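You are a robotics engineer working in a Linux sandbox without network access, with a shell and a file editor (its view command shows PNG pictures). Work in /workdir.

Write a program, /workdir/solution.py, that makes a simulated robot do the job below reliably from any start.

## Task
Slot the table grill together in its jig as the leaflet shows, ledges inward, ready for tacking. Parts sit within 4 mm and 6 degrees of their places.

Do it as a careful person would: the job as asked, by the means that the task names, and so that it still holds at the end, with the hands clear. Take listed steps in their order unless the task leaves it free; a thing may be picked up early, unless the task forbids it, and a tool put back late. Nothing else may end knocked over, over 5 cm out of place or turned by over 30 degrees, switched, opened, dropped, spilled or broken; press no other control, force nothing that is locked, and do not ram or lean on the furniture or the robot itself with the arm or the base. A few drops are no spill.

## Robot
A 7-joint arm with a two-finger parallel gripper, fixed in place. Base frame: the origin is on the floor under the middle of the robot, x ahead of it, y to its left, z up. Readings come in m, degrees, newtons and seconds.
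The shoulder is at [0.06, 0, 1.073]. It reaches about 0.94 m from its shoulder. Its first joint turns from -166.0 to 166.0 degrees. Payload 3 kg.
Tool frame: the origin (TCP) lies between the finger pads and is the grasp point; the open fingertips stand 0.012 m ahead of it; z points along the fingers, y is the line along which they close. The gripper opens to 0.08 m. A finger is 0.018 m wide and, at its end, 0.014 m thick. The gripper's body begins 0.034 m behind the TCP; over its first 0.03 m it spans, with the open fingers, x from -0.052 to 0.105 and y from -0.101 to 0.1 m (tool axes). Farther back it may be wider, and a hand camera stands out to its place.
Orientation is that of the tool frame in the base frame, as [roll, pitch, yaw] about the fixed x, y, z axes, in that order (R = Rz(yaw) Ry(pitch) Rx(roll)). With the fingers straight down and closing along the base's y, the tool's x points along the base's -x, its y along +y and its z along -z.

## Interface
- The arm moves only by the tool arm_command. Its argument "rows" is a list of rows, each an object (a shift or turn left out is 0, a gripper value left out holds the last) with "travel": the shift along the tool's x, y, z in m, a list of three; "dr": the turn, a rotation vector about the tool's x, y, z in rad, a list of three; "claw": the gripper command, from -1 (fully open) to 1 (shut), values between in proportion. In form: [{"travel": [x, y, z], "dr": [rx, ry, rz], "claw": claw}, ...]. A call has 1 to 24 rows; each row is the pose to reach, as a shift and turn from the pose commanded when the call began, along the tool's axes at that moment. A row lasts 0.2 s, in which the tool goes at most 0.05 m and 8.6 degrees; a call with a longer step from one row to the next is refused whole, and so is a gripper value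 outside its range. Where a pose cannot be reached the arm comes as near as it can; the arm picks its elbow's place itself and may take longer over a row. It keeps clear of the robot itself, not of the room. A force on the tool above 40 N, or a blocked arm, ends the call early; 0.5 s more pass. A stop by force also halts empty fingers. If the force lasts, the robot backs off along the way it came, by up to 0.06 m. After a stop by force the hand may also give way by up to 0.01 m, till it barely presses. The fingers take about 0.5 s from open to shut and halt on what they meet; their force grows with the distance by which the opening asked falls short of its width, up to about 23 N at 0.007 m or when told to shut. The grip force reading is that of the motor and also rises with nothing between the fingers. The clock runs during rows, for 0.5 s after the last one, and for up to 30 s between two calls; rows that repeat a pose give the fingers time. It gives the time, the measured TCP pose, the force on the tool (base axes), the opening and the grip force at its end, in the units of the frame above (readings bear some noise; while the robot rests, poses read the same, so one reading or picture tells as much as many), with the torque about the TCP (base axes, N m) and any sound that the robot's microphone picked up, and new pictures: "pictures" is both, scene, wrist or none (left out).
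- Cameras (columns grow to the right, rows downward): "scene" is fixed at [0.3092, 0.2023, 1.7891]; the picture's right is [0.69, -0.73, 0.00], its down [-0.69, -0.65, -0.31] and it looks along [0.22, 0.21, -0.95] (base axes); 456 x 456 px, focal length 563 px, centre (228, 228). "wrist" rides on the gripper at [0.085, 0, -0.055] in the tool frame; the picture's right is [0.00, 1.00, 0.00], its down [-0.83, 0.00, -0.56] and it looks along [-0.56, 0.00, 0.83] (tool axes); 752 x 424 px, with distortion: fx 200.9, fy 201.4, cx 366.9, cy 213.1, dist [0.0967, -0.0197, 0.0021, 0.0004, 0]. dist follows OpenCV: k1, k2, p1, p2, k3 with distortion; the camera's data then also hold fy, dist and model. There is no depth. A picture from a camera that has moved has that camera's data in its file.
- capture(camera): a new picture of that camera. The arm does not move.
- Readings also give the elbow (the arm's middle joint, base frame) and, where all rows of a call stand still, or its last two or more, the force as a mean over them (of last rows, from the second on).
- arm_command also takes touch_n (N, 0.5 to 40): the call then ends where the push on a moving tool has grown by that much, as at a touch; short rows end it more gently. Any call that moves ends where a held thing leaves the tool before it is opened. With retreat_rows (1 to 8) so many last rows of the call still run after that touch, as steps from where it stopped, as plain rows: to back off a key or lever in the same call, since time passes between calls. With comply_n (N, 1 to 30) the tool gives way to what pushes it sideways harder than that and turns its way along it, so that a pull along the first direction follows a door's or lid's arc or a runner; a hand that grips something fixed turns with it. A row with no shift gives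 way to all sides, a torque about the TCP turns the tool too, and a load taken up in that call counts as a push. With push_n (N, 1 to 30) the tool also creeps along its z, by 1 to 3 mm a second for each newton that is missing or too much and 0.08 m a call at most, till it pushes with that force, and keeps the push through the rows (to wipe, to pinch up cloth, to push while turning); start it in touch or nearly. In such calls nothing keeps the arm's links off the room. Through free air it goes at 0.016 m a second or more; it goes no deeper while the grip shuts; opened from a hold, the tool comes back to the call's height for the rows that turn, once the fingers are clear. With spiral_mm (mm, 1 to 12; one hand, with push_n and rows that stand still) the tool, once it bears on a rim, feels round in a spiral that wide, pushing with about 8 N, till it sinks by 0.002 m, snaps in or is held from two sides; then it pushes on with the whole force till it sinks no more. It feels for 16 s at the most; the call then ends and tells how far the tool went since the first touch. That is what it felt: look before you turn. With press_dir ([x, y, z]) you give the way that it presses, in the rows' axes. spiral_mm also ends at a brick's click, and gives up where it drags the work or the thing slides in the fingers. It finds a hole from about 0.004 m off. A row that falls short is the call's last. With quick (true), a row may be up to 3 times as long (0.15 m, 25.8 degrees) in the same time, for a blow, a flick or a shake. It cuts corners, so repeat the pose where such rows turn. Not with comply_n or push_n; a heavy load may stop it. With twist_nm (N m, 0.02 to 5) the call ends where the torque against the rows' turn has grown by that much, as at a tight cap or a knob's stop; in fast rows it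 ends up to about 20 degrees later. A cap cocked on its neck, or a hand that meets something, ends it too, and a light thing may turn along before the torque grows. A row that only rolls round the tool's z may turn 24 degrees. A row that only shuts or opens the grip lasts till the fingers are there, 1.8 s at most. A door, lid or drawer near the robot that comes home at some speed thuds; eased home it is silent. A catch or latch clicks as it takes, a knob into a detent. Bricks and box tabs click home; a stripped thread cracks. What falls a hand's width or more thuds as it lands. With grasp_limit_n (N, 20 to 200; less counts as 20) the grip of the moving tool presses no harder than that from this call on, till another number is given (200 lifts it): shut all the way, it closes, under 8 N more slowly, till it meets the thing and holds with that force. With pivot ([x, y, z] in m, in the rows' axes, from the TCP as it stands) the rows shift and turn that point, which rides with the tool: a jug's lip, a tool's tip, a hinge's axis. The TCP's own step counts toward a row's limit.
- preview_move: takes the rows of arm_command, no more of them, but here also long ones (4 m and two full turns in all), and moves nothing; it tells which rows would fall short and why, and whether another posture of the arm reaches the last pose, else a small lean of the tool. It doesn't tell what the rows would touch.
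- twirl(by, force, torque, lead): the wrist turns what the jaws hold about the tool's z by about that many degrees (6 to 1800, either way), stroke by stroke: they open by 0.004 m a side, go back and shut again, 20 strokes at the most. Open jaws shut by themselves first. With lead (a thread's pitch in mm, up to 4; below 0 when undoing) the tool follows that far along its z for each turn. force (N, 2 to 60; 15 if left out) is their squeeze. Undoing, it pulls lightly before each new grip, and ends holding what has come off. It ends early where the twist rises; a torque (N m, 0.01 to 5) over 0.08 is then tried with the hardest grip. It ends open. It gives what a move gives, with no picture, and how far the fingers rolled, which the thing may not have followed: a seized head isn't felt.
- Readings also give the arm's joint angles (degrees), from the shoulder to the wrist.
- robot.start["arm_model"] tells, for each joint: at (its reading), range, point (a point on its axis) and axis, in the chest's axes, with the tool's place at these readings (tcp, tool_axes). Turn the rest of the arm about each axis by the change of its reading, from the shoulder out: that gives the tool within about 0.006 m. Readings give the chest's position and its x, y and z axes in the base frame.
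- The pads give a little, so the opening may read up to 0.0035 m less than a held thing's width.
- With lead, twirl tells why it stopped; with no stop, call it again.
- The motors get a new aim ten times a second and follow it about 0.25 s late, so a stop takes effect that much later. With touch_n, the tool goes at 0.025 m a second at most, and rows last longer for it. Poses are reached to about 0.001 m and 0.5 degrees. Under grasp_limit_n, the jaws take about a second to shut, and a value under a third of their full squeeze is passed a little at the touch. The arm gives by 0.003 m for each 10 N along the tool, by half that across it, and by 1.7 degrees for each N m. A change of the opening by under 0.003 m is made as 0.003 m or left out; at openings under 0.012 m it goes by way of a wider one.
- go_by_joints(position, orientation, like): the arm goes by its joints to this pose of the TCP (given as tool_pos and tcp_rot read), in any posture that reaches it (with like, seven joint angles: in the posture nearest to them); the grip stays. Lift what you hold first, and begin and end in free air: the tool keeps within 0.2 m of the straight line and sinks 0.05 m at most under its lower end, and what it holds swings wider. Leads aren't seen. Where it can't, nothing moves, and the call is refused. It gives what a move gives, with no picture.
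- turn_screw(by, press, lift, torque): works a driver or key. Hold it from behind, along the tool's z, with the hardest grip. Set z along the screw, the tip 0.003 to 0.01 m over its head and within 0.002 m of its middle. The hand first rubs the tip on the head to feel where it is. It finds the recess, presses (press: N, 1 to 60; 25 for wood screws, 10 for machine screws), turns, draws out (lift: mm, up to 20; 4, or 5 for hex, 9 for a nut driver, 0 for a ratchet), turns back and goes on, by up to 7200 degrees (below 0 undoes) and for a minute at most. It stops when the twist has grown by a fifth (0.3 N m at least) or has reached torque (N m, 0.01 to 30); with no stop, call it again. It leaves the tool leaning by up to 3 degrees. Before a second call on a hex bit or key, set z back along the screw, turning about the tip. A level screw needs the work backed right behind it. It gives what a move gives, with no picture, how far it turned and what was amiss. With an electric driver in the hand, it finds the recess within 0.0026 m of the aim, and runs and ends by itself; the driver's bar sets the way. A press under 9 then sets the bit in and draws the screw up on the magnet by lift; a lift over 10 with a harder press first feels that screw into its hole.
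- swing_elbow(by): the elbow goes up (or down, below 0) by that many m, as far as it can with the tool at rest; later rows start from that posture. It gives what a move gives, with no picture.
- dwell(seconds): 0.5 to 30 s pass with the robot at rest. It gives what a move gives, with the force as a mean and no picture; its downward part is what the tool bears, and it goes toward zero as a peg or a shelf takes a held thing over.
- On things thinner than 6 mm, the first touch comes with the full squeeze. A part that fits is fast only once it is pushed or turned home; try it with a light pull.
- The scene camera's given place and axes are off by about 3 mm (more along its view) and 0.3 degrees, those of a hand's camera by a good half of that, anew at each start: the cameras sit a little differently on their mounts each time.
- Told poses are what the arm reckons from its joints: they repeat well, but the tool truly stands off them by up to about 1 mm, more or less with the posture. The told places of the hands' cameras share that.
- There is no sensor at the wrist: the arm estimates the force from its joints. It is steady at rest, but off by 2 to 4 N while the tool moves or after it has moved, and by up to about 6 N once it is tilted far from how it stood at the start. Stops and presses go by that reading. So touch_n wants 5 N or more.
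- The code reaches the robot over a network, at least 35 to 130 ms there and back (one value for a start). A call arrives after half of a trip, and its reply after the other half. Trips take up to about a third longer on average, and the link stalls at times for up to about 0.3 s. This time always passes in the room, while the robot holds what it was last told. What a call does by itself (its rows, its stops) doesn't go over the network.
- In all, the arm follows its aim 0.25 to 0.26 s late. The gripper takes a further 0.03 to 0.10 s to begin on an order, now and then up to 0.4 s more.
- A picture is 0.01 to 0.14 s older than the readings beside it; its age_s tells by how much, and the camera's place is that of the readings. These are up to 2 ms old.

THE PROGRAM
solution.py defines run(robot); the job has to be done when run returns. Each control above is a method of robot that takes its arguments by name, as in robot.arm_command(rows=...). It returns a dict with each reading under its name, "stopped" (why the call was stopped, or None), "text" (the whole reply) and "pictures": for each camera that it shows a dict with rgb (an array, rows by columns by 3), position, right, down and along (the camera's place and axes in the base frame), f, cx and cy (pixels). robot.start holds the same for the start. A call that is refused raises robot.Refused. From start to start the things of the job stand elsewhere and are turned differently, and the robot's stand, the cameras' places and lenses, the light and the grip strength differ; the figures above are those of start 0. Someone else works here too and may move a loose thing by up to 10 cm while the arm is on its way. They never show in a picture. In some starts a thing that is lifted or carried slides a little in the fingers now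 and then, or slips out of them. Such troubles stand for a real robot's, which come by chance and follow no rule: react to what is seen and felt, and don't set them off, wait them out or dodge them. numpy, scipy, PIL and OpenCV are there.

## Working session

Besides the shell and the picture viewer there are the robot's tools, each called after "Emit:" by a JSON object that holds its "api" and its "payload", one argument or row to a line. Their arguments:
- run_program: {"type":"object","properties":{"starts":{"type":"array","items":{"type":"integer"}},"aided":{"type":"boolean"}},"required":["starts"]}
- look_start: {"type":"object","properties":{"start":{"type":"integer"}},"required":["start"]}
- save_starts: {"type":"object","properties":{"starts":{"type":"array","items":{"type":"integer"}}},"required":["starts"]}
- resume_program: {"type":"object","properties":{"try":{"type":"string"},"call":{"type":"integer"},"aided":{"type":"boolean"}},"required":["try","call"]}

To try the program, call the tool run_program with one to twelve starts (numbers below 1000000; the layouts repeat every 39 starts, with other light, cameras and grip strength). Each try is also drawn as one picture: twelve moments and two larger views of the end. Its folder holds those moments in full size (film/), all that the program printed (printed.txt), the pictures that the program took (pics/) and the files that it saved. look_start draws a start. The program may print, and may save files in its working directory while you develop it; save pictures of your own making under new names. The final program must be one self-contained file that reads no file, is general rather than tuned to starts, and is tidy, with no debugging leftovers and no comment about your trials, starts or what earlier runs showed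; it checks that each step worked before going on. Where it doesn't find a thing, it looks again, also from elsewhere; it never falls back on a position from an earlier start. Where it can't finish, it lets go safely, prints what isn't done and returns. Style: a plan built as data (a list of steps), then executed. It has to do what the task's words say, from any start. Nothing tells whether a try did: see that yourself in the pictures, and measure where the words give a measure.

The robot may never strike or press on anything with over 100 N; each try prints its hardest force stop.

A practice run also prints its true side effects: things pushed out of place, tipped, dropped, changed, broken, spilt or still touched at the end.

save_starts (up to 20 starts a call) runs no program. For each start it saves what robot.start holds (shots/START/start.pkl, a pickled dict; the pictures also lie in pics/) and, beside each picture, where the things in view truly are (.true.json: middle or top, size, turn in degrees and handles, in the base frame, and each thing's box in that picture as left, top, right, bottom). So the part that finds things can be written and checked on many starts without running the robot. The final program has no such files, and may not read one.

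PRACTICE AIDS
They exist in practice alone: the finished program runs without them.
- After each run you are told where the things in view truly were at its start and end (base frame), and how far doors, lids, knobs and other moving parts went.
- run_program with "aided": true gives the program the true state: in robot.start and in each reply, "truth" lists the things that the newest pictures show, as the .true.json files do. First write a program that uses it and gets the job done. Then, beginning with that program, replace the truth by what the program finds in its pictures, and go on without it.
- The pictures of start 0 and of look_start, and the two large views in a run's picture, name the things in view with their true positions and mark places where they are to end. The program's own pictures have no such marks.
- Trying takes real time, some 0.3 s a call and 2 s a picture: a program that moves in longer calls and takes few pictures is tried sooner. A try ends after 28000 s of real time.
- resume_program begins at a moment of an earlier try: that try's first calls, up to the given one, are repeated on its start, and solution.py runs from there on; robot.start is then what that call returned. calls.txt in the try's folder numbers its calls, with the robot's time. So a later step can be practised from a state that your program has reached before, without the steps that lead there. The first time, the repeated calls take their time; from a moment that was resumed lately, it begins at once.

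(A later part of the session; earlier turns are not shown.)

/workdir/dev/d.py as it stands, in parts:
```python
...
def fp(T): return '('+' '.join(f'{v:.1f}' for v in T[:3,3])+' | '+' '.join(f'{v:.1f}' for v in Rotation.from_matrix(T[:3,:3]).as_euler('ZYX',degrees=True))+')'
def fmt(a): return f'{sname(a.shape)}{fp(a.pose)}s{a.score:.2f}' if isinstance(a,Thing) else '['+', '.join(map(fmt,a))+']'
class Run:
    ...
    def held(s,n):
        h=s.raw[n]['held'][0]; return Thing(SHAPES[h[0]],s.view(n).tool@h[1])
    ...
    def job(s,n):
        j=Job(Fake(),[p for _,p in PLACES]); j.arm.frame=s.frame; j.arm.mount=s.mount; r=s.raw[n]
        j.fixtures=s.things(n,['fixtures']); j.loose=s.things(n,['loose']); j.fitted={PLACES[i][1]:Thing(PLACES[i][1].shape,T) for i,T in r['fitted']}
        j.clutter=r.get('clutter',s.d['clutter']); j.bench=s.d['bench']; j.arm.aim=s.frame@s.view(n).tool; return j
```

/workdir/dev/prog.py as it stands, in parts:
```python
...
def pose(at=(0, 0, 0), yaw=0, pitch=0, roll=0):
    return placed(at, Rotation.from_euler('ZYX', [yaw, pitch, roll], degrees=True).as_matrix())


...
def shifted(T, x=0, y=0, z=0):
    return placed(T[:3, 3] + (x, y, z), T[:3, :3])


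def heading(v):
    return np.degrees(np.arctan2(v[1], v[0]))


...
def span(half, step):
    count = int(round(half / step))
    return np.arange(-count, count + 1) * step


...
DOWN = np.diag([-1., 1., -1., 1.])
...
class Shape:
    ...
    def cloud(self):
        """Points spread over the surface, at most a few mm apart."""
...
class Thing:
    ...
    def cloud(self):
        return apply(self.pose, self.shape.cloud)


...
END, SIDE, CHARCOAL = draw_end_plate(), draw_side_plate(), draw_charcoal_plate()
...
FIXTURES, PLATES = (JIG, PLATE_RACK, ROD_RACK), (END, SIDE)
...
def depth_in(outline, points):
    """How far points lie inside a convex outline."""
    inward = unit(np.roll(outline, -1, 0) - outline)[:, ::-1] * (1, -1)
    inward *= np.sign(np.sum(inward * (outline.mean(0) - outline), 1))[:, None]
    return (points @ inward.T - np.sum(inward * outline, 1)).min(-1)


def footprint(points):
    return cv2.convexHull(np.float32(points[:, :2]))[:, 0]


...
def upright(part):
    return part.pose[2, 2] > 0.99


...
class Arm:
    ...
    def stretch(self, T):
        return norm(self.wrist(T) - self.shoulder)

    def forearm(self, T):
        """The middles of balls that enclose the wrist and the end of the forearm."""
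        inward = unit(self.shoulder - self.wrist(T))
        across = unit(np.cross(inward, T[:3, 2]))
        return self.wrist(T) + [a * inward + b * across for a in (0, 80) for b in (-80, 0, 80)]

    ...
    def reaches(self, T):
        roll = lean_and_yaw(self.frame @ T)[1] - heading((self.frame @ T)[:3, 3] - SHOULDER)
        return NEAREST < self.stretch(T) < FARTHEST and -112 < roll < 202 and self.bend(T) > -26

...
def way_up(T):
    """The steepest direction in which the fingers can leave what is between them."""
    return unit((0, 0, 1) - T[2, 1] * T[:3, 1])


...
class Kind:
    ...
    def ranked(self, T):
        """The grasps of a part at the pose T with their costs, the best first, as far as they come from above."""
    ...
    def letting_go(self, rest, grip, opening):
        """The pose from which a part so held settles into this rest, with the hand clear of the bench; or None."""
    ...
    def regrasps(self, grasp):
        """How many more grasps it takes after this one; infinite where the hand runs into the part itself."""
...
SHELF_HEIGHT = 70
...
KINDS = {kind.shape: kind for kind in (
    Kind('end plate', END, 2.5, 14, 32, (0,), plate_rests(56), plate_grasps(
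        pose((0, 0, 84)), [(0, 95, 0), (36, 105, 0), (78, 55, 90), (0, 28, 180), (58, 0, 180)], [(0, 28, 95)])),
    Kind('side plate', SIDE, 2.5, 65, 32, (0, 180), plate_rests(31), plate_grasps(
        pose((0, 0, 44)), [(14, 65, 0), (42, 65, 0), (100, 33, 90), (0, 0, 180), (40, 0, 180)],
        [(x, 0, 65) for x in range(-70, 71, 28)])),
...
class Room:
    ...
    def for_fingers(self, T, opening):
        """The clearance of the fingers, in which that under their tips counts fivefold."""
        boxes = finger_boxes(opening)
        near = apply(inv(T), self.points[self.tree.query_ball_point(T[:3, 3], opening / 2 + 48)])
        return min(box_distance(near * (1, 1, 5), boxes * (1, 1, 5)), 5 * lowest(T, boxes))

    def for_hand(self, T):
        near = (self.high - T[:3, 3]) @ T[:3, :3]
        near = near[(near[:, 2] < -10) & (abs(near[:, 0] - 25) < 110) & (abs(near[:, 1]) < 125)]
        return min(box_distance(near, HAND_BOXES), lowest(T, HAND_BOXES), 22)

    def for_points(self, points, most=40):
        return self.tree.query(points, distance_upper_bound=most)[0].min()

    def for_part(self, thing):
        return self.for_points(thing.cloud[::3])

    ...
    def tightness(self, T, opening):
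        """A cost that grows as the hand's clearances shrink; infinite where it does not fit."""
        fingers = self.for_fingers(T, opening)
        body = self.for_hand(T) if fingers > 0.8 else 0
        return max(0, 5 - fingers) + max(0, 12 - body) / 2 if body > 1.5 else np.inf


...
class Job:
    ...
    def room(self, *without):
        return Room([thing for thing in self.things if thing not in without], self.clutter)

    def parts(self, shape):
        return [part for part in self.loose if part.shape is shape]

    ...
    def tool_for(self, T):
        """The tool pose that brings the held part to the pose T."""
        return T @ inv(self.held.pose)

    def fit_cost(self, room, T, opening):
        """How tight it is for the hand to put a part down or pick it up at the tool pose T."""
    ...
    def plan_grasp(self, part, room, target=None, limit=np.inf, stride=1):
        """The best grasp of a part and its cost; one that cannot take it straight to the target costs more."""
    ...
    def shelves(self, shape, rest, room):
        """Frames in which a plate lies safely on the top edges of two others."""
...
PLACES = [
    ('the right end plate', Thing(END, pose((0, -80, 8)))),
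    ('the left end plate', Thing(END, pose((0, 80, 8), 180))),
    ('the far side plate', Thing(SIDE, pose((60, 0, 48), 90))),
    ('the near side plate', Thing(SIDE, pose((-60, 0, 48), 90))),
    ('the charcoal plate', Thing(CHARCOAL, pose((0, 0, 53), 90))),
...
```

```bash
cd /workdir && cat dev/c_.py; cat src/50_grasps.py
```

```text
from d import *
r=Run('051_start523'); n=max(i for i,x in enumerate(r.raw) if x['t']<492.5); j=r.job(n); place=PLACES[3][1]
part=j.parts(SIDE)[0]; print(fmt(part),j.arm.shoulder); j.loose.remove(part); room=j.room()
g,c=j.plan_grasp(part,room,place); kind=KINDS[SIDE]; print(fp(g.pose@DOWN),c,kind.regrasps(g))
j.grasp=g; j.held=Thing(SIDE,g.grip); later=j.room()
for rest in kind.rests[1:3]:
    T=kind.letting_go(rest,j.held.pose,71)
    if T is None: print('none'); continue
    FS=list(j.shelves(SIDE,rest,room)); print(len(FS))
    for F in FS[::max(1,len(FS)//14)]:
        P=j.tool_for(shifted(F@T,z=12)); a=j.fit_cost(room,P,71)
        g2,c2=j.plan_grasp(Thing(SIDE,F@rest.pose),later,limit=40)
        print(fp(F@rest.pose),round(a,1),room.tightness(P,71),j.arm.reaches(P),round(c2,1),g2 and (fp(F@rest.pose@g2.pose@DOWN),kind.regrasps(g2)))
# ---------------------------------------------------------------- grasps and the room for them

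FINGERTIP = 12.3
LOW_THINGS, TALL_THINGS = 29, 170
MOST_LEAN = 56
AWKWARD, REGRASP = 6, 20
BACKLASH = 5
FINGER_BOX = np.array([(-11, -67, -34), (11, 67, FINGERTIP)])
HAND_BOXES = np.array([
    [(-21, -102, -75), (21, 102, -34)], [(-28, -102, -125), (28, 102, -75)],
    [(-55, -18, -82), (0, 18, -44)], [(72, -14, -84), (109, 14, -49)], [(0, -6, -102), (85, 6, -70)],
    [(-46, -92, -165), (46, 46, -110)], [(-60, -60, -300), (60, 60, -165)]], float)


def finger_boxes(opening):
    half = opening / 2
    return np.array([[(-9, -half - 14.5, -8), (9, half + 14.5, FINGERTIP)],
                     [(-10, -half - 20, -15), (10, half + 20, -8)],
                     [(-11, -half - 27, -34), (11, half + 27, -15)]])


def box_distance(points, boxes):
    return min(np.maximum(low - points, points - high).max(1).min(initial=99) for low, high in boxes)


def lowest(T, boxes):
    return (np.minimum(boxes[:, 0] * T[2, :3], boxes[:, 1] * T[2, :3]).sum(1) + T[2, 3]).min()


def most_torque(opening):
    """The torque that the pads hold about their closing line; more on the edges of a plate than on its faces."""
    return 190 if opening > 60 else 130


def way_up(T):
    """The steepest direction in which the fingers can leave what is between them."""
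    return unit((0, 0, 1) - T[2, 1] * T[:3, 1])


@dataclass(eq=False)
class Grasp:
    """A tool pose in a part's frame. The pads close on a width along the site's y, at first askew to it."""
    pose: np.ndarray
    site: np.ndarray
    width: float
    opening: float
    cost: float
    shallow: bool = False
    askew: float = 0

    def closed(self, relative):
        """The part's pose in the tool frame once the pads have closed flat on it."""
        site = relative @ self.site
        x, y = unit(site[:3, 0] * (1, 0, 1)), np.array([0, np.sign(site[1, 1]), 0])
        axes = np.c_[x, y, np.cross(x, y)]
        return placed(-axes @ (inv(site)[:3, 3] * (1, 0, 1)), axes) @ inv(self.site)

    @cached_property
    def grip(self):
        return self.closed(inv(self.pose))


def grasps(site, width, openings, shifts=(0,), pitches=(0,), rolls=(0,), depths=(None,), extra=0):
    """Grasps down along a site's z; a depth is how far the lowest finger corner goes past the site."""
    for opening, shift, pitch, roll, depth, yaw in itertools.product(openings, shifts, pitches, rolls, depths, (0, 180)):
        cost = (shift / 30) ** 2 + (pitch / 12) ** 2 + (roll / 4) ** 2 + (openings[0] - opening) / 6 + yaw / 1800
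        back, past = 0, FINGERTIP
        if depth is not None:
            past = depth - 9 * abs(np.sin(np.radians(pitch))) - (opening / 2 + 14.5) * abs(np.sin(np.radians(roll)))
            back = FINGERTIP - past / np.cos(np.radians(pitch))
            bite = FINGERTIP - back + 9 * abs(np.tan(np.radians(pitch))) - width / 2 * abs(np.sin(np.radians(roll)))
            cost += (depths[0] - depth) / 6 + max(0, 3.5 - bite) * 2 if bite > 1.2 else np.inf
        if cost < np.inf:
            yield Grasp(site @ hand((shift, 0, 0), yaw, pitch, roll) @ pose((0, 0, -back)), site, width, opening,
                        cost + extra, past < 5)


def pinches(site, most=50, aside=0):
    """Grasps of a sheet's edge, out of which the site's z points; askew, they turn the sheet as they close."""
    for bite, pitch, askew, yaw in itertools.product((20, 13, 8), span(30, 15), (*span(50, 10), 35, -35, 45, -45), (0, 180)):
        turn = np.radians(abs(askew))
        opening = max(16, bite * np.tan(turn) + 4 / np.cos(turn) + 4)
        edge = (0, np.sign(askew) * (4 - opening / 2) * min(abs(askew) / 30, 1), FINGERTIP - bite)
        slipping = (askew / 40) ** 4 * (2 + (20 - bite) ** 2 / 15 + abs(aside) / 20)
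        if abs(askew) <= most:
            yield Grasp(site @ hand((0, 0, 0), yaw, pitch, askew) @ inv(pose(edge)), site, 3, opening,
                        AWKWARD + (20 - bite) / 4 + (pitch / 20) ** 2 + slipping, askew=abs(askew))


def plate_grasps(site, edges, across):
    """The usual grasp, pinches at edges (x, z, turn), and grasps from edge to edge (x, low z, high z)."""
    yield from grasps(site, 3, (16, 12))
    for (x, z, turn), side in itertools.product(edges, (1, -1)):
        yield from pinches(pose((side * x, 0, z), pitch=side * turn), 30 if turn else 50, x) if x or side > 0 else ()
    for (x, low, high), roll in itertools.product(across, (90, -90)):
        site, width = pose((x, 0, (low + high) / 2), roll=roll) @ pose((0, 0, 1.5)), high - low
        yield from grasps(site, width, (80, width + 8), (0,), span(30, 10), (0,), (7.5, 4.4, 2), AWKWARD + abs(x) / 14)
        for lean in (5, -5, 10, -10):
            yield from grasps(site, width, (80,), (0,), span(20, 10), (lean,), 1.6 * abs(lean) + np.array([6, 4, 2]),
                              AWKWARD + abs(x) / 14 - lean ** 2 / 25)


def charcoal_grasps():
    yield from grasps(pose((0, 0, 30)), 4, (22, 14), span(12, 12), span(30, 10), span(20, 4))
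    for turn, half in ((0, 56.3), (90, 76.3), (180, 56.3), (270, 76.3)):
        yield from pinches(pose((0, 0, 1.5), turn, roll=90) @ pose((0, 0, half)))


def rod_grasps():
    """Anywhere along it, and with the fingers barely open for one that lies among its fellows on the grill."""
    yield from grasps(np.eye(4), 9.2, (22, 16), (*span(72, 12), 66, -66), span(40, 10), span(6, 3), (11, 7, 4.4, 2.8))
    yield from grasps(np.eye(4), 9.2, (13.4,), span(36, 12), span(20, 10), (0,), (11, 7), 3)


def handle_grasps():
    """By the bars from either side, by the roller's ends, and across the roller."""
    for roll in (0, 180):
        yield from grasps(pose((19.5, 0, 12), roll=roll) @ pose((0, 0, 2.5)), 25, (40, 32), (0,), span(20, 10), span(8, 4))
    for turn in range(0, 360, 10):
        yield from grasps(pose((44, 0, 11), pitch=turn), 70, (80,), depths=(12, 8, 4), extra=AWKWARD)
    for y, closing, turn in itertools.product((-24, 0, 24), (0, 90), range(0, 360, 15)):
        site = pose((44, y, 11), pitch=closing) @ pose(yaw=90, pitch=turn)
        yield from grasps(site, 22, (32,), depths=(12, 8), extra=AWKWARD + 2)


@dataclass(eq=False)
class Rest:
    """A way to lie: the pose, the regrasps still needed from it, and from how far off a part topples into it."""
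    pose: np.ndarray
    regrasps: int
    slack: float


@dataclass(eq=False)
class Kind:
    """What the hand needs to know of a part: entry is the height over its place at which it meets its guides."""
    name: str
    shape: Shape
    weight: float
    entry: float
    slide: float
    turns: tuple
    rests: list
    grasps: list

    def __post_init__(self):
        self.grasps = list(self.grasps)
        self.costs = np.array([grasp.cost for grasp in self.grasps])
        self.poses = np.array([grasp.pose for grasp in self.grasps])

    def ranked(self, T):
        """The grasps of a part at the pose T with their costs, the best first, as far as they come from above."""
        lean = np.degrees(np.arccos(np.clip(-self.poses[:, :3, 2] @ T[2, :3], -1, 1)))
        torque = self.weight * np.cross(self.shape.middle - self.poses[:, :3, 3], T[2, :3])
        torque = abs(np.sum(torque * self.poses[:, :3, 1], 1))
        costs = self.costs + (np.maximum(lean - 25, 0) / 12) ** 2 + np.interp(torque, (70, 130, 190), (0, 4, 22))
        return ((costs[i], self.grasps[i]) for i in np.argsort(costs)
                if lean[i] < MOST_LEAN and torque[i] < most_torque(self.grasps[i].opening))

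    def letting_go(self, rest, grip, opening):
        """The pose from which a part so held settles into this rest, with the hand clear of the bench; or None."""
        lean, resting = np.degrees(lean_and_yaw(rest.pose @ inv(grip))[0]), apply(rest.pose, self.shape.cloud)
        for less in np.arange(0, rest.slack + 1, 5):
            P = nudge(np.r_[0, 0, 0, -less * unit(lean)]) @ rest.pose
            points = apply(P, self.shape.cloud)
            foot = points[:, 2] < points[:, 2].min() + 1
            P = shifted(P, *(resting - points)[foot, :2].mean(0), resting[:, 2].min() - points[:, 2].min())
            T = P @ inv(grip)
            fall = max(0, 0.5 - lowest(T, finger_boxes(opening)), 4 - lowest(T, HAND_BOXES))
            torque = self.weight * np.cross(apply(grip, self.shape.middle), T[2, :3])[1]
            if norm(lean) - less < MOST_LEAN - 4 and fall < 6 and abs(torque) < most_torque(opening):
                return shifted(P, z=fall)
        return None

    @cache
    def regrasps(self, grasp):
        """How many more grasps it takes after this one; infinite where the hand runs into the part itself."""
        points = apply(grasp.grip, self.shape.cloud)
        beside = points[abs(points[:, 1]) > grasp.width / 2 + 1]
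        if (box_distance(beside, finger_boxes(grasp.opening)) < 0.5
                or box_distance(np.vstack([points, apply(inv(grasp.pose), self.shape.cloud)]), HAND_BOXES) < 1.5):
            return np.inf
        return next((rest.regrasps for rest in self.rests
                     if self.letting_go(rest, grasp.grip, grasp.width + 5) is not None), np.inf)


SHELF_HEIGHT = 70


def plate_rests(middle):
    """Upright in the rack, level on the top edges of two others, or flat on the bench."""
    level = [pose((0, -middle, 1.5), yaw, roll=roll) for yaw, roll in ((0, -90), (180, 90))]
    return [Rest(pose((0, 0, RACK_FLOOR)), 0, 0), *(Rest(shifted(T, z=SHELF_HEIGHT), 1, 0) for T in level),
            *(Rest(T, 2, 65) for T in level)]


KINDS = {kind.shape: kind for kind in (
    Kind('end plate', END, 2.5, 14, 32, (0,), plate_rests(56), plate_grasps(
        pose((0, 0, 84)), [(0, 95, 0), (36, 105, 0), (78, 55, 90), (0, 28, 180), (58, 0, 180)], [(0, 28, 95)])),
    Kind('side plate', SIDE, 2.5, 65, 32, (0, 180), plate_rests(31), plate_grasps(
        pose((0, 0, 44)), [(14, 65, 0), (42, 65, 0), (100, 33, 90), (0, 0, 180), (40, 0, 180)],
        [(x, 0, 65) for x in range(-70, 71, 28)])),
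    Kind('charcoal plate', CHARCOAL, 2.5, 60, 10, (0, 180), [Rest(np.eye(4), 0, 60)], charcoal_grasps()),
    Kind('rod', ROD, 0.9, 10, 8, (0, 180), [Rest(pose((0, 0, 5)), 0, 20)], rod_grasps()),
    Kind('handle', HANDLE, 0.8, 24, 10, (0,),
         [Rest(np.eye(4), 0, 30), Rest(pose((0, 0, 6), pitch=-90), 1, 15), Rest(pose((0, 0, 24), roll=180), 2, 30)],
         handle_grasps()))}


def pushes(part, way):
    """Poses of the shut fingers to move a part this way from: (cost, pose, whether they press on its top)."""
    cloud, left = part.cloud, np.cross((0, 0, 1), way)
    ahead, aside = (cloud - part.middle) @ way, (cloud - part.middle) @ left
    rolls = part.shape is ROD and abs(part.pose[:3, 0] @ way) < 0.9
    rear = cloud[np.argmin(np.where(abs(aside) < 7, ahead + abs(aside), np.inf))]
    if part.shape is ROD and not rolls:
        rear = apply(part.pose, (-76 * np.sign(part.pose[:3, 0] @ way), 0, 0))
    tops = [max(np.flatnonzero(norm((cloud - cloud[i])[:, :2], axis=1) < 17), key=lambda k: cloud[k, 2])
            for i in thinned(cloud * (1, 1, 0), 30)]
    for turn, pitch in itertools.product(range(0, 360, 90), span(30, 10)):
        T = hand((0, 0, 0), heading(way) + turn, pitch) @ pose((0, 0, -FINGERTIP))
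        tip = apply(T, lattice((-9, 9), (-14.5, 14.5), (FINGERTIP - 8, FINGERTIP))[:, :3])
        for off in (0, 6, -6) if part.shape in (ROD, HANDLE) else ():
            lane = cloud[abs((cloud - rear) @ left - off) < (tip @ left).max() + 2]
            at = rear + off * left + (((lane - rear) @ way).min() - (tip @ way).max() - BACKLASH) * way
            height = max(cloud[:, 2].min(), 0) + 1.5 - tip[:, 2].min()
            yield abs(pitch) / 10 + abs(off) / 10, shifted(T, *at[:2], height), False
        for k in tops if not (rolls or part.shape is ROD and pitch and turn % 180) else ():
            cost = 1 + abs(pitch) / 10 + abs(aside[k]) / 15 + max(0, -ahead[k]) / 40
            yield cost, shifted(T, *cloud[k] - (0, 0, tip[:, 2].min())), True


def sparse(points):
    points = points[points[:, 2] > 10]
    return points[np.unique(np.round(points / 5), axis=0, return_index=True)[1]]


class Room:
    """The free space among things and clutter; the hand comes from above, so for it all things reach down to the bench."""

    def __init__(self, things, clutter):
        solid = np.vstack([thing.cloud for thing in things])
        self.points, solid = np.vstack([clutter, solid]), sparse(solid)
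        self.high = sparse(np.vstack([clutter, *(solid - (0, 0, drop) for drop in range(0, 120, 20))]))
        self.tree = cKDTree(self.points)

    def for_fingers(self, T, opening):
        """The clearance of the fingers, in which that under their tips counts fivefold."""
        boxes = finger_boxes(opening)
        near = apply(inv(T), self.points[self.tree.query_ball_point(T[:3, 3], opening / 2 + 48)])
        return min(box_distance(near * (1, 1, 5), boxes * (1, 1, 5)), 5 * lowest(T, boxes))

    def for_hand(self, T):
        near = (self.high - T[:3, 3]) @ T[:3, :3]
        near = near[(near[:, 2] < -10) & (abs(near[:, 0] - 25) < 110) & (abs(near[:, 1]) < 125)]
        return min(box_distance(near, HAND_BOXES), lowest(T, HAND_BOXES), 22)

    def for_points(self, points, most=40):
        return self.tree.query(points, distance_upper_bound=most)[0].min()

    def for_part(self, thing):
        return self.for_points(thing.cloud[::3])

    def lets_slide(self, thing, shift, sill):
        """Whether a thing can slide by this shift without running into anything higher than a sill."""
        cloud, heights = thing.cloud, self.points[:, 2]
        level = self.points[(heights > cloud[:, 2].min() + sill) & (heights < cloud[:, 2].max() + 9), :2]
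        swept = level[depth_in(footprint(np.vstack([cloud, cloud + shift])), level) > 2]
        return (depth_in(footprint(cloud), swept) > -1).all()

    def way_out(self, thing):
        """The shortest level shift that brings a thing out from under whatever hangs over it."""
        cloud = thing.cloud
        over = cKDTree(self.points[self.points[:, 2] > max(cloud[:, 2].max() + 5, 45), :2])
        for length in range(0, 100, 8):
            shifts = [length * pose(yaw=turn)[:3, 0] for turn in range(0, 360, 30 if length else 360)]
            gaps = [over.query((cloud[::3] + shift)[:, :2], distance_upper_bound=30)[0].min() for shift in shifts]
            for k in np.argsort(gaps)[::-1]:
                if gaps[k] > (6 if length else 3) and self.lets_slide(thing, shifts[k], 7):
                    return shifts[k]
        return np.zeros(3)

    def headroom(self, T, boxes, margin):
        """The height at which the tool lifts these boxes over all things here but the very tall."""
        upright = pose(T[:3, 3], heading(T[:3, 1]))
        corners = apply(inv(upright) @ T, [list(itertools.product(*box.T)) for box in boxes])
        low, high = corners.min(1), corners.max(1)
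        points = self.high[(self.high[:, 2] > LOW_THINGS) & (self.high[:, 2] < TALL_THINGS)]
        flat = apply(inv(upright), points)[:, None, :2]
        under = ((flat > low[:, :2] - margin) & (flat < high[:, :2] + margin)).all(2)
        return (np.max(under * points[:, 2:], 0, initial=LOW_THINGS) - low[:, 2]).max() + margin

    def tightness(self, T, opening):
        """A cost that grows as the hand's clearances shrink; infinite where it does not fit."""
        fingers = self.for_fingers(T, opening)
        body = self.for_hand(T) if fingers > 0.8 else 0
        return max(0, 5 - fingers) + max(0, 12 - body) / 2 if body > 1.5 else np.inf
```

```bash
cd /workdir/dev && cat > c2_.py <<'E'
from d import *
r=Run('051_start523'); n=max(i for i,x in enumerate(r.raw) if x['t']<492.5); j=r.job(n); place=PLACES[3][1]
part=j.parts(SIDE)[0]; print(fmt(part),j.arm.shoulder); j.loose.remove(part); room=j.room()
g,c=j.plan_grasp(part,room,place); kind=KINDS[SIDE]
j.grasp=g; j.held=Thing(SIDE,g.grip); later=j.room()
rest=kind.rests[1]
T=kind.letting_go(rest,j.held.pose,71)
for rest in kind.rests[1:3]:
  if kind.letting_go(rest,j.held.pose,71) is None: continue
  FS=list(j.shelves(SIDE,rest,room)); print(len(FS))
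  for F in FS[::max(1,len(FS)//8)]:
    P=F@rest.pose; print('shelf',fp(P))
    k=0
    for cost,gr in kind.ranked(P):
        if kind.regrasps(gr)==0:
            T=P@gr.pose; 
            if k<6: print('  ',round(cost,1),fp(T@DOWN),'tight',round(later.tightness(T,gr.opening),1),'f',round(later.for_fingers(T,gr.opening),1),'h',round(later.for_hand(T),1),'reach',j.arm.reaches(T),j.arm.reaches(shifted(T,*54*way_up(T)[:2],40)),'fore',round(later.for_points(j.arm.forearm(T),99)),'stretch',round(j.arm.stretch(T)))
            k+=1
    print('  n',k, 'best', min((cost+j.fit_cost(later,P@gr.pose,gr.opening) for cost,gr in kind.ranked(P) if kind.regrasps(gr)==0),default=None))
E
timeout 250 python c2_.py
```

```text
SIDE(100.0 -269.0 1.5 | -0.0 0.0 90.0)s0.00 [-482.66  -80.7   333.55]
154
shelf (87.0 -0.0 114.5 | -90.0 0.0 90.0)
Traceback (most recent call last):
  File "/workdir/dev/c2_.py", line 17, in <module>
    if k<6: print('  ',round(cost,1),fp(T@DOWN),'tight',round(later.tightness(T,gr.opening),1),'f',round(later.for_fingers(T,gr.opening),1),'h',round(later.for_hand(T),1),'reach',j.arm.reaches(T),j.arm.reaches(shifted(T,*54*way_up(T)[:2],40)),'fore',round(later.for_points(j.arm.forearm(T),99)),'stretch',round(j.arm.stretch(T)))
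                                                                                                                                                                                                                                                          ~~~~~^^^^^^^^^^^^^^^^^^^^^^^^^^^^^^^^^^^^^^^
OverflowError: cannot convert float infinity to integer
```

```bash
cd /workdir/dev && sed -i "s/round(later.for_points(j.arm.forearm(T),99))/later.for_points(j.arm.forearm(T),99)/" c2_.py && timeout 250 python c2_.py; grep -n "def reaches" -A28 ../src/40_arm.py; grep -n "NEAREST\|FARTHEST" ../src/*.py | head
```

```text
SIDE(100.0 -269.0 1.5 | -0.0 0.0 90.0)s0.00 [-482.66  -80.7   333.55]
154
shelf (87.0 -0.0 114.5 | -90.0 0.0 90.0)
   13.0 (33.7 14.0 116.4 | -90.0 0.0 50.0) tight 0.0 f 43.1 h 21.2 reach False False fore inf stretch 344
   13.0 (33.7 -14.0 116.4 | 90.0 0.0 -50.0) tight 0.0 f 43.1 h 21.2 reach False False fore inf stretch 340
   13.0 (33.7 14.0 116.4 | 90.0 0.0 -50.0) tight 0.0 f 43.1 h 17.2 reach False False fore inf stretch 344
   13.0 (33.7 -14.0 116.4 | -90.0 0.0 50.0) tight 0.0 f 43.1 h 17.2 reach False False fore inf stretch 340
   13.1 (35.1 -14.0 116.7 | -90.0 0.0 45.0) tight 0.0 f 32.7 h 21.5 reach False False fore inf stretch 340
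   13.1 (35.1 14.0 116.7 | 90.0 0.0 -45.0) tight 0.0 f 32.6 h 21.5 reach False False fore inf stretch 344
  n 444 best inf
shelf (-5.0 0.0 114.5 | -90.0 0.0 90.0)
   13.0 (-58.3 14.0 116.4 | -90.0 0.0 50.0) tight 0.0 f 99.0 h 22 reach False False fore inf stretch 263
   13.0 (-58.3 -14.0 116.4 | 90.0 0.0 -50.0) tight 0.0 f 99.0 h 22 reach False False fore inf stretch 260
   13.0 (-58.3 14.0 116.4 | 90.0 0.0 -50.0) tight 0.0 f 99.0 h 22 reach False False fore inf stretch 263
   13.0 (-58.3 -14.0 116.4 | -90.0 0.0 50.0) tight 0.0 f 99.0 h 22 reach False False fore inf stretch 260
   13.1 (-56.9 -14.0 116.7 | -90.0 0.0 45.0) tight 0.0 f 99.0 h 22 reach False False fore inf stretch 258
   13.1 (-56.9 14.0 116.7 | 90.0 0.0 -45.0) tight 0.0 f 99.0 h 22 reach False False fore inf stretch 262
  n 444 best inf
shelf (31.0 12.0 114.5 | -90.0 0.0 90.0)
   13.0 (-22.3 26.0 116.4 | -90.0 0.0 50.0) tight 0.0 f 41.5 h 18.3 reach False False fore inf stretch 296
   13.0 (-22.3 -2.0 116.4 | 90.0 0.0 -50.0) tight 0.0 f 99.0 h 17.6 reach False False fore inf stretch 292
   13.0 (-22.3 26.0 116.4 | 90.0 0.0 -50.0) tight 0.0 f 41.5 h 14.3 reach False False fore inf stretch 296
   13.0 (-22.3 -2.0 116.4 | -90.0 0.0 50.0) tight 0.0 f 99.0 h 18.3 reach False False fore inf stretch 292
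   13.1 (-20.9 -2.0 116.7 | -90.0 0.0 45.0) tight 0.0 f 99.0 h 21.5 reach False False fore inf stretch 291
   13.1 (-20.9 26.0 116.7 | 90.0 0.0 -45.0) tight 0.0 f 41.5 h 16.5 reach False False fore inf stretch 296
  n 444 best inf
shelf (63.0 -12.0 114.5 | -90.0 0.0 90.0)
   13.0 (9.7 2.0 116.4 | -90.0 0.0 50.0) tight 0.0 f 99.0 h 18.4 reach False False fore inf stretch 321
   13.0 (9.7 -26.0 116.4 | 90.0 0.0 -50.0) tight 0.0 f 41.5 h 18.4 reach False False fore inf stretch 318
   13.0 (9.7 2.0 116.4 | 90.0 0.0 -50.0) tight 0.0 f 99.0 h 18.4 reach False False fore inf stretch 321
   13.0 (9.7 -26.0 116.4 | -90.0 0.0 50.0) tight 0.0 f 41.5 h 14.4 reach False False fore inf stretch 318
   13.1 (11.1 -26.0 116.7 | -90.0 0.0 45.0) tight 0.0 f 41.5 h 16.4 reach False False fore inf stretch 317
   13.1 (11.1 2.0 116.7 | 90.0 0.0 -45.0) tight 0.0 f 99.0 h 21.4 reach False False fore inf stretch 321
  n 444 best inf
shelf (-25.0 -12.0 114.5 | -90.0 0.0 90.0)
   13.0 (-78.3 2.0 116.4 | -90.0 0.0 50.0) tight 0.0 f 99.0 h 22 reach False False fore inf stretch 245
   13.0 (-78.3 -26.0 116.4 | 90.0 0.0 -50.0) tight 0.0 f 43.5 h 22 reach False False fore inf stretch 243
   13.0 (-78.3 2.0 116.4 | 90.0 0.0 -50.0) tight 0.0 f 99.0 h 22 reach False False fore inf stretch 245
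   13.0 (-78.3 -26.0 116.4 | -90.0 0.0 50.0) tight 0.0 f 43.5 h 22 reach False False fore inf stretch 243
   13.1 (-76.9 -26.0 116.7 | -90.0 0.0 45.0) tight 0.0 f 43.5 h 22 reach False False fore inf stretch 240
   13.1 (-76.9 2.0 116.7 | 90.0 0.0 -45.0) tight 0.0 f 99.0 h 22 reach False False fore inf stretch 243
  n 444 best inf
shelf (1.0 -0.0 114.5 | 90.0 0.0 90.0)
   13.0 (54.3 -14.0 116.4 | 90.0 0.0 50.0) tight inf f -8.9 h -46.6 reach True True fore 43.77464400957783 stretch 642
   13.0 (54.3 14.0 116.4 | -90.0 0.0 -50.0) tight inf f -9.0 h -50.0 reach True True fore 40.28433129341964 stretch 645
   13.0 (54.3 -14.0 116.4 | -90.0 0.0 -50.0) tight inf f -8.9 h -46.6 reach True True fore 43.77464400957783 stretch 642
   13.0 (54.3 14.0 116.4 | 90.0 0.0 50.0) tight inf f -9.0 h -50.0 reach True True fore 40.28433129341963 stretch 645
   13.1 (52.9 14.0 116.7 | 90.0 0.0 45.0) tight inf f -9.0 h -50.0 reach True True fore 57.909493602665634 stretch 626
   13.1 (52.9 -14.0 116.7 | -90.0 0.0 -45.0) tight inf f -8.9 h -30.5 reach True True fore 61.61417999689005 stretch 623
  n 444 best inf
shelf (-35.0 -12.0 114.5 | 90.0 0.0 90.0)
   13.0 (18.3 -26.0 116.4 | 90.0 0.0 50.0) tight inf f -7.2 h -42.5 reach True True fore 70.46307592897224 stretch 605
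   13.0 (18.3 2.0 116.4 | -90.0 0.0 -50.0) tight inf f -7.2 h -38.0 reach True True fore 63.91090500656984 stretch 608
   13.0 (18.3 -26.0 116.4 | -90.0 0.0 -50.0) tight inf f -7.2 h -42.5 reach True True fore 70.46307592897227 stretch 605
   13.0 (18.3 2.0 116.4 | 90.0 0.0 50.0) tight inf f -7.2 h -38.0 reach True True fore 63.91090500656986 stretch 608
   13.1 (16.9 2.0 116.7 | 90.0 0.0 45.0) tight inf f -7.2 h -30.8 reach True True fore 84.83095129754354 stretch 589
   13.1 (16.9 -26.0 116.7 | -90.0 0.0 -45.0) tight inf f -7.2 h -42.5 reach True True fore 90.83531689552088 stretch 586
  n 444 best inf
shelf (-67.0 12.0 114.5 | 90.0 0.0 90.0)
   13.0 (-13.7 -2.0 116.4 | 90.0 0.0 50.0) tight inf f 99.0 h -30.2 reach True True fore 92.04605513791526 stretch 576
   13.0 (-13.7 26.0 116.4 | -90.0 0.0 -50.0) tight inf f 41.5 h -30.2 reach True True fore 89.4018370268089 stretch 579
   13.0 (-13.7 -2.0 116.4 | -90.0 0.0 -50.0) tight inf f 99.0 h -30.2 reach True True fore 92.04605513791527 stretch 576
   13.0 (-13.7 26.0 116.4 | 90.0 0.0 50.0) tight inf f 41.5 h -30.2 reach True True fore 89.4018370268089 stretch 579
   13.1 (-15.1 26.0 116.7 | 90.0 0.0 45.0) tight inf f 41.5 h -15.3 reach True True fore inf stretch 560
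   13.1 (-15.1 -2.0 116.7 | -90.0 0.0 -45.0) tight inf f 99.0 h -18.5 reach True True fore inf stretch 556
  n 444 best inf
shelf (21.0 12.0 114.5 | 90.0 0.0 90.0)
   13.0 (74.3 -2.0 116.4 | 90.0 0.0 50.0) tight inf f -2.8 h -59.0 reach True True fore 38.20245635943975 stretch 663
   13.0 (74.3 26.0 116.4 | -90.0 0.0 -50.0) tight inf f -3.4 h -57.5 reach True True fore 39.44350684101999 stretch 666
   13.0 (74.3 -2.0 116.4 | -90.0 0.0 -50.0) tight inf f -2.8 h -59.0 reach True True fore 38.20245635943975 stretch 663
   13.0 (74.3 26.0 116.4 | 90.0 0.0 50.0) tight inf f -3.4 h -57.5 reach True True fore 39.443506841019996 stretch 666
   13.1 (72.9 26.0 116.7 | 90.0 0.0 45.0) tight inf f -5.6 h -53.8 reach True True fore 50.102338513715814 stretch 647
   13.1 (72.9 -2.0 116.7 | -90.0 0.0 -45.0) tight inf f -5.6 h -37.5 reach True True fore 50.351371820208705 stretch 644
  n 444 best inf
83:    def reaches(self, T):
84-        roll = lean_and_yaw(self.frame @ T)[1] - heading((self.frame @ T)[:3, 3] - SHOULDER)
85-        return NEAREST < self.stretch(T) < FARTHEST and -112 < roll < 202 and self.bend(T) > -26
86-
87-    def path(self, A, B, step=40):
88-        """The poses on the straight way from A to B, one for each row."""
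89-        start, goal = self.frame @ A, self.frame @ B
90-        (lean, yaw), (end_lean, end_yaw) = lean_and_yaw(start), lean_and_yaw(goal)
91-        way = goal[:3, 3] - start[:3, 3]
92-        count = int(max(norm(way) / step, (abs(end_yaw - yaw) + np.degrees(norm(end_lean - lean))) / 7.5)) + 1
93-        shares = np.cumsum(np.r_[0.4, np.ones(count), 0.4] if count > 2 else np.ones(count))
94-        return [inv(self.frame) @ nudge(np.r_[start[:3, 3] + k * way, np.degrees(lean + k * (end_lean - lean))])
95-                @ hand((0, 0, 0), yaw + k * (end_yaw - yaw)) for k in shares / shares[-1]]
96-
97-    def call(self, control, **arguments):
98-        try:
99-            self.reading = control(**arguments)
100-        except self.robot.Refused as refusal:
101-            raise Trouble(f'a move was refused: {refusal}') from None
102-
103-    def command(self, rows, **options):
104-        self.call(self.robot.arm_command, rows=rows, **options)
105-
106-    def check_hold(self):
107-        if self.holding and (self.gap < self.holding / 2 or 'left the tool' in (self.reading['stopped'] or '')):
108-            self.holding = 0
109-            raise Slipped('the part slipped out of the fingers')
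110-
111-    def follow(self, path, gap=None, **options):
../src/30_find.py:99:            inside = (inside & (cv2.remap(mask, pixels, None, cv2.INTER_NEAREST) == 0))[:, 10:-10].all(1)
../src/30_find.py:210:            inside &= cv2.remap(mask, pixels, None, cv2.INTER_NEAREST) == 0
../src/30_find.py:227:            wood = (cv2.remap(view.bare, pixels, None, cv2.INTER_NEAREST) > 0) & (view.tint(pixels).max(2) > 0.2)
../src/40_arm.py:4:NEAREST, FARTHEST = 218, 708
../src/40_arm.py:85:        return NEAREST < self.stretch(T) < FARTHEST and -112 < roll < 202 and self.bend(T) > -26
../src/60_job.py:240:        while self.arm.stretch(T) < NEAREST:
```

```bash
cd /workdir/dev && cat > c3_.py <<'E'
from d import *
import time
r=Run('051_start523'); n=max(i for i,x in enumerate(r.raw) if x['t']<492.5); j=r.job(n); place=PLACES[3][1]
part=j.parts(SIDE)[0]; print(fmt(part),j.arm.shoulder); j.loose.remove(part); room=j.room()
g,c=j.plan_grasp(part,room,place); kind=KINDS[SIDE]
j.grasp=g; j.held=Thing(SIDE,g.grip); later=j.room()
def shelves(self, shape, rest, room):
        stands = [thing for thing in self.things if thing.shape in PLATES and upright(thing)]
        for a, b in itertools.combinations(stands, 2):
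            tops = np.vstack([a.cloud, b.cloud])
            tops = tops[tops[:, 2] > tops[:, 2].max() - 2.5]
            middle = pose(np.r_[(a.at + b.at)[:2] / 2, tops[:, 2].max() - SHELF_HEIGHT], heading(a.pose[:3, 0]))
            for yaw, x, y in itertools.product(range(0, 360, 90), (0, 12, -12), span(56, 4)) if a.shape is not b.shape else ():
                F = middle @ pose(yaw=yaw) @ pose((x, y, 0))
                plate = Thing(shape, F @ rest.pose)
                under = tops[cKDTree(plate.cloud[:, :2]).query(tops[:, :2])[0] < 1.8]
                if (len(under) > 9 and depth_in(footprint(under), plate.middle[:2]) > 10
                        and room.for_part(Thing(shape, shifted(plate.pose, z=9))) > 6):
                    yield F, depth_in(footprint(under), plate.middle[:2])
t=time.time()
for rest in kind.rests[1:3]:
  T=kind.letting_go(rest,j.held.pose,71)
  if T is None: continue
  FS=list(shelves(j,SIDE,rest,room)); print(len(FS))
  for F,dep in FS:
    P=F@rest.pose
    a=j.fit_cost(room,j.tool_for(shifted(F@T,z=12)),71)
    if a==np.inf: continue
    g2,c2=j.plan_grasp(Thing(SIDE,P),later,limit=24)
    if g2: print('shelf',fp(P),'mid',Thing(SIDE,P).middle.round(0),round(dep,1),round(a,1),round(c2,1),fp(P@g2.pose@DOWN),kind.regrasps(g2))
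print(time.time()-t)
E
timeout 250 python c3_.py | head -60; grep -n "def bend" -A14 ../src/40_arm.py
```

```text
SIDE(100.0 -269.0 1.5 | -0.0 0.0 90.0)s0.00 [-482.66  -80.7   333.55]
196
shelf (30.1 -114.8 115.1 | 180.0 0.0 90.0) mid [ 30. -83. 115.] 12.7 0.0 16.7 (19.5 -62.4 117.4 | 15.0 0.0 -45.0) 0
shelf (30.1 -110.8 115.1 | 180.0 0.0 90.0) mid [ 30. -79. 115.] 13.8 0.0 15.3 (16.1 -60.7 117.6 | 180.0 0.0 40.0) 0
shelf (30.1 -106.8 115.1 | 180.0 0.0 90.0) mid [ 30. -75. 115.] 18.8 0.0 16.9 (16.1 -56.7 117.6 | 180.0 0.0 40.0) 0
shelf (30.1 -102.8 115.1 | 180.0 0.0 90.0) mid [ 30. -71. 115.] 17.5 0.0 18.4 (16.1 -52.7 117.6 | 180.0 0.0 40.0) 0
shelf (30.1 -98.8 115.1 | 180.0 0.0 90.0) mid [ 30. -67. 115.] 16.1 0.0 19.8 (20.0 -48.2 117.6 | 15.0 0.0 -40.0) 0
shelf (42.1 -118.8 115.1 | 180.0 0.0 90.0) mid [ 42. -87. 115.] 10.1 0.0 18.3 (0.1 -68.7 117.6 | -0.0 0.0 -40.0) 0
shelf (42.1 -114.8 115.1 | 180.0 0.0 90.0) mid [ 42. -83. 115.] 14.0 0.0 17.6 (28.1 -62.9 117.4 | 180.0 0.0 45.0) 0
shelf (42.1 -110.8 115.1 | 180.0 0.0 90.0) mid [ 42. -79. 115.] 18.0 0.0 16.4 (35.6 -58.7 117.6 | 30.0 -0.0 -40.0) 0
shelf (42.1 -106.8 115.1 | 180.0 0.0 90.0) mid [ 42. -75. 115.] 21.9 0.0 16.9 (35.6 -54.7 117.6 | 30.0 -0.0 -40.0) 0
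shelf (42.1 -102.8 115.1 | 180.0 0.0 90.0) mid [ 42. -71. 115.] 25.6 0.0 18.3 (35.6 -50.7 117.6 | 30.0 -0.0 -40.0) 0
shelf (42.1 -98.8 115.1 | 180.0 0.0 90.0) mid [ 42. -67. 115.] 25.3 0.0 18.5 (80.8 -46.4 117.4 | -15.0 0.0 -45.0) 0
shelf (42.1 -94.8 115.1 | 180.0 0.0 90.0) mid [ 42. -63. 115.] 21.6 0.0 18.6 (80.8 -42.4 117.4 | -15.0 0.0 -45.0) 0
shelf (42.1 -90.8 115.1 | 180.0 0.0 90.0) mid [ 42. -59. 115.] 17.8 0.0 19.1 (80.8 -38.4 117.4 | -15.0 0.0 -45.0) 0
shelf (42.1 -86.8 115.1 | 180.0 0.0 90.0) mid [ 42. -55. 115.] 22.9 0.0 19.6 (80.8 -34.4 117.4 | -15.0 0.0 -45.0) 0
shelf (42.1 -82.8 115.1 | 180.0 0.0 90.0) mid [ 42. -51. 115.] 22.3 0.0 20.0 (80.3 -32.2 117.6 | -15.0 -0.0 -40.0) 0
shelf (42.1 -78.8 115.1 | 180.0 0.0 90.0) mid [ 42. -47. 115.] 21.6 0.0 19.3 (80.3 -28.2 117.6 | -15.0 -0.0 -40.0) 0
shelf (18.1 -114.8 115.1 | 180.0 0.0 90.0) mid [ 18. -83. 115.] 11.3 0.0 14.7 (8.0 -64.2 117.6 | 15.0 0.0 -40.0) 0
shelf (18.1 -110.8 115.1 | 180.0 0.0 90.0) mid [ 18. -79. 115.] 15.3 0.0 15.3 (8.0 -60.2 117.6 | 15.0 0.0 -40.0) 0
shelf (18.1 -106.8 115.1 | 180.0 0.0 90.0) mid [ 18. -75. 115.] 19.2 0.0 16.8 (8.0 -56.2 117.6 | 15.0 0.0 -40.0) 0
shelf (18.1 -102.8 115.1 | 180.0 0.0 90.0) mid [ 18. -71. 115.] 20.0 0.0 18.3 (8.0 -52.2 117.6 | 15.0 0.0 -40.0) 0
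shelf (18.1 -98.8 115.1 | 180.0 0.0 90.0) mid [ 18. -67. 115.] 19.2 0.0 19.8 (8.0 -48.2 117.6 | 15.0 0.0 -40.0) 0
shelf (30.1 -24.8 115.1 | -0.0 0.0 90.0) mid [ 30. -57. 115.] 12.7 0.0 23.9 (-11.5 -91.0 120.9 | -165.0 0.0 -55.0) 0
shelf (30.1 -28.8 115.1 | -0.0 0.0 90.0) mid [ 30. -61. 115.] 16.5 0.0 22.5 (16.1 -95.0 120.9 | 180.0 -0.0 -55.0) 0
shelf (30.1 -32.8 115.1 | -0.0 0.0 90.0) mid [ 30. -65. 115.] 20.3 0.0 17.5 (44.1 -94.3 118.8 | -0.0 -0.0 55.0) 0
shelf (30.1 -36.8 115.1 | -0.0 0.0 90.0) mid [ 30. -69. 115.] 21.8 0.0 17.5 (44.1 -98.3 118.8 | -0.0 -0.0 55.0) 0
shelf (30.1 -40.8 115.1 | -0.0 0.0 90.0) mid [ 30. -73. 115.] 21.8 0.0 13.8 (16.1 -95.2 116.8 | -0.0 -0.0 55.0) 0
shelf (30.1 -44.8 115.1 | -0.0 0.0 90.0) mid [ 30. -77. 115.] 18.8 0.0 13.0 (16.1 -98.1 117.1 | -0.0 0.0 50.0) 0
shelf (30.1 -48.8 115.1 | -0.0 0.0 90.0) mid [ 30. -81. 115.] 14.8 0.0 13.0 (16.1 -102.1 117.1 | -0.0 0.0 50.0) 0
shelf (30.1 -52.8 115.1 | -0.0 0.0 90.0) mid [ 30. -85. 115.] 10.9 0.0 13.0 (16.1 -106.1 117.1 | -0.0 0.0 50.0) 0
shelf (18.1 -28.8 115.1 | -0.0 0.0 90.0) mid [ 18. -61. 115.] 13.3 0.0 18.1 (3.3 -90.5 118.8 | -165.0 0.0 -55.0) 0
shelf (18.1 -32.8 115.1 | -0.0 0.0 90.0) mid [ 18. -65. 115.] 17.1 0.0 16.6 (4.1 -86.1 117.1 | -0.0 0.0 50.0) 0
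shelf (18.1 -36.8 115.1 | -0.0 0.0 90.0) mid [ 18. -69. 115.] 19.6 0.0 13.6 (1.1 -90.5 117.1 | 15.0 0.0 50.0) 0
shelf (18.1 -40.8 115.1 | -0.0 0.0 90.0) mid [ 18. -73. 115.] 20.4 0.0 13.6 (7.2 -94.5 117.1 | -15.0 0.0 50.0) 0
shelf (18.1 -44.8 115.1 | -0.0 0.0 90.0) mid [ 18. -77. 115.] 17.4 0.0 13.0 (4.1 -98.1 117.1 | -0.0 0.0 50.0) 0
shelf (18.1 -48.8 115.1 | -0.0 0.0 90.0) mid [ 18. -81. 115.] 13.5 0.0 13.0 (4.1 -102.1 117.1 | -0.0 0.0 50.0) 0
shelf (42.1 -20.8 115.1 | -0.0 0.0 90.0) mid [ 42. -53. 115.] 22.4 0.0 23.3 (0.1 -87.0 120.9 | 180.0 -0.0 -55.0) 0
shelf (42.1 -24.8 115.1 | -0.0 0.0 90.0) mid [ 42. -57. 115.] 15.8 0.0 19.5 (0.1 -85.4 119.3 | -0.0 0.0 50.0) 0
shelf (42.1 -28.8 115.1 | -0.0 0.0 90.0) mid [ 42. -61. 115.] 19.5 0.0 18.3 (0.1 -90.3 118.8 | -0.0 -0.0 55.0) 0
shelf (42.1 -32.8 115.1 | -0.0 0.0 90.0) mid [ 42. -65. 115.] 23.2 0.0 17.5 (28.1 -94.3 118.8 | -0.0 -0.0 55.0) 0
shelf (42.1 -36.8 115.1 | -0.0 0.0 90.0) mid [ 42. -69. 115.] 25.5 0.0 14.4 (0.1 -90.1 117.1 | -0.0 0.0 50.0) 0
shelf (42.1 -40.8 115.1 | -0.0 0.0 90.0) mid [ 42. -73. 115.] 24.0 0.0 13.8 (28.1 -95.2 116.8 | -0.0 -0.0 55.0) 0
shelf (42.1 -44.8 115.1 | -0.0 0.0 90.0) mid [ 42. -77. 115.] 19.8 0.0 13.0 (28.1 -98.1 117.1 | -0.0 0.0 50.0) 0
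shelf (42.1 -48.8 115.1 | -0.0 0.0 90.0) mid [ 42. -81. 115.] 16.2 0.0 13.0 (28.1 -102.1 117.1 | -0.0 0.0 50.0) 0
shelf (42.1 -52.8 115.1 | -0.0 0.0 90.0) mid [ 42. -85. 115.] 12.2 0.0 13.0 (28.1 -106.1 117.1 | -0.0 0.0 50.0) 0
shelf (30.1 115.2 115.1 | -0.0 0.0 90.0) mid [ 30.  83. 115.] 12.8 0.0 16.9 (19.5 62.9 117.4 | -15.0 0.0 45.0) 0
shelf (30.1 111.2 115.1 | -0.0 0.0 90.0) mid [ 30.  79. 115.] 13.7 0.0 15.2 (16.1 61.1 117.6 | 180.0 0.0 -40.0) 0
shelf (30.1 107.2 115.1 | -0.0 0.0 90.0) mid [ 30.  75. 115.] 18.6 0.0 16.7 (16.1 57.1 117.6 | -0.0 0.0 40.0) 0
shelf (30.1 103.2 115.1 | -0.0 0.0 90.0) mid [ 30.  71. 115.] 17.9 0.0 18.1 (16.1 53.1 117.6 | -0.0 0.0 40.0) 0
shelf (30.1 99.2 115.1 | -0.0 0.0 90.0) mid [ 30.  67. 115.] 15.6 0.0 21.6 (23.6 47.1 117.6 | -30.0 0.0 40.0) 0
shelf (18.1 115.2 115.1 | -0.0 0.0 90.0) mid [ 18.  83. 115.] 11.3 0.0 14.7 (8.0 64.6 117.6 | -15.0 0.0 40.0) 0
shelf (18.1 111.2 115.1 | -0.0 0.0 90.0) mid [ 18.  79. 115.] 15.3 0.0 15.2 (4.1 61.1 117.6 | -0.0 0.0 40.0) 0
shelf (18.1 107.2 115.1 | -0.0 0.0 90.0) mid [ 18.  75. 115.] 19.3 0.0 16.6 (39.6 55.1 117.6 | 150.0 0.0 -40.0) 0
shelf (18.1 103.2 115.1 | -0.0 0.0 90.0) mid [ 18.  71. 115.] 21.4 0.0 18.0 (39.6 51.1 117.6 | 150.0 0.0 -40.0) 0
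shelf (18.1 99.2 115.1 | -0.0 0.0 90.0) mid [ 18.  67. 115.] 19.1 0.0 19.3 (39.6 47.1 117.6 | 150.0 0.0 -40.0) 0
shelf (18.1 95.2 115.1 | -0.0 0.0 90.0) mid [ 18.  63. 115.] 14.8 0.0 20.8 (39.6 43.1 117.6 | 150.0 0.0 -40.0) 0
shelf (18.1 91.2 115.1 | -0.0 0.0 90.0) mid [ 18.  59. 115.] 11.5 0.0 22.0 (39.6 39.1 117.6 | 150.0 0.0 -40.0) 0
shelf (42.1 119.2 115.1 | -0.0 0.0 90.0) mid [ 42.  87. 115.] 10.2 0.0 18.3 (0.1 69.1 117.6 | -0.0 0.0 40.0) 0
shelf (42.1 115.2 115.1 | -0.0 0.0 90.0) mid [ 42.  83. 115.] 14.2 0.0 17.6 (28.1 63.3 117.4 | 180.0 0.0 -45.0) 0
75:    def bend(self, T):
76-        """The angle between forearm and hand, below 0 when bent backward; the arm moves and feels poorly near 0."""
77-        way = self.wrist(T) - self.shoulder
78-        inner = np.clip((norm(way) ** 2 + FOREARM ** 2 - UPPER_ARM ** 2) / (2 * FOREARM * norm(way)), -1, 1)
79-        drop = np.degrees(np.arccos(inner) - np.arcsin(unit(way)[2])) + ELBOW_CRANK
80-        ahead, aside, backward = T[:3, 2] @ pose(yaw=heading(way), pitch=drop)[:3, :3]
81-        return np.degrees(np.arccos(ahead)) * np.sign(0.35 * abs(aside) - backward)
82-
83-    def reaches(self, T):
84-        roll = lean_and_yaw(self.frame @ T)[1] - heading((self.frame @ T)[:3, 3] - SHOULDER)
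85-        return NEAREST < self.stretch(T) < FARTHEST and -112 < roll < 202 and self.bend(T) > -26
86-
87-    def path(self, A, B, step=40):
88-        """The poses on the straight way from A to B, one for each row."""
89-        start, goal = self.frame @ A, self.frame @ BException ignored on flushing sys.stdout:
BrokenPipeError: [Errno 32] Broken pipe
```

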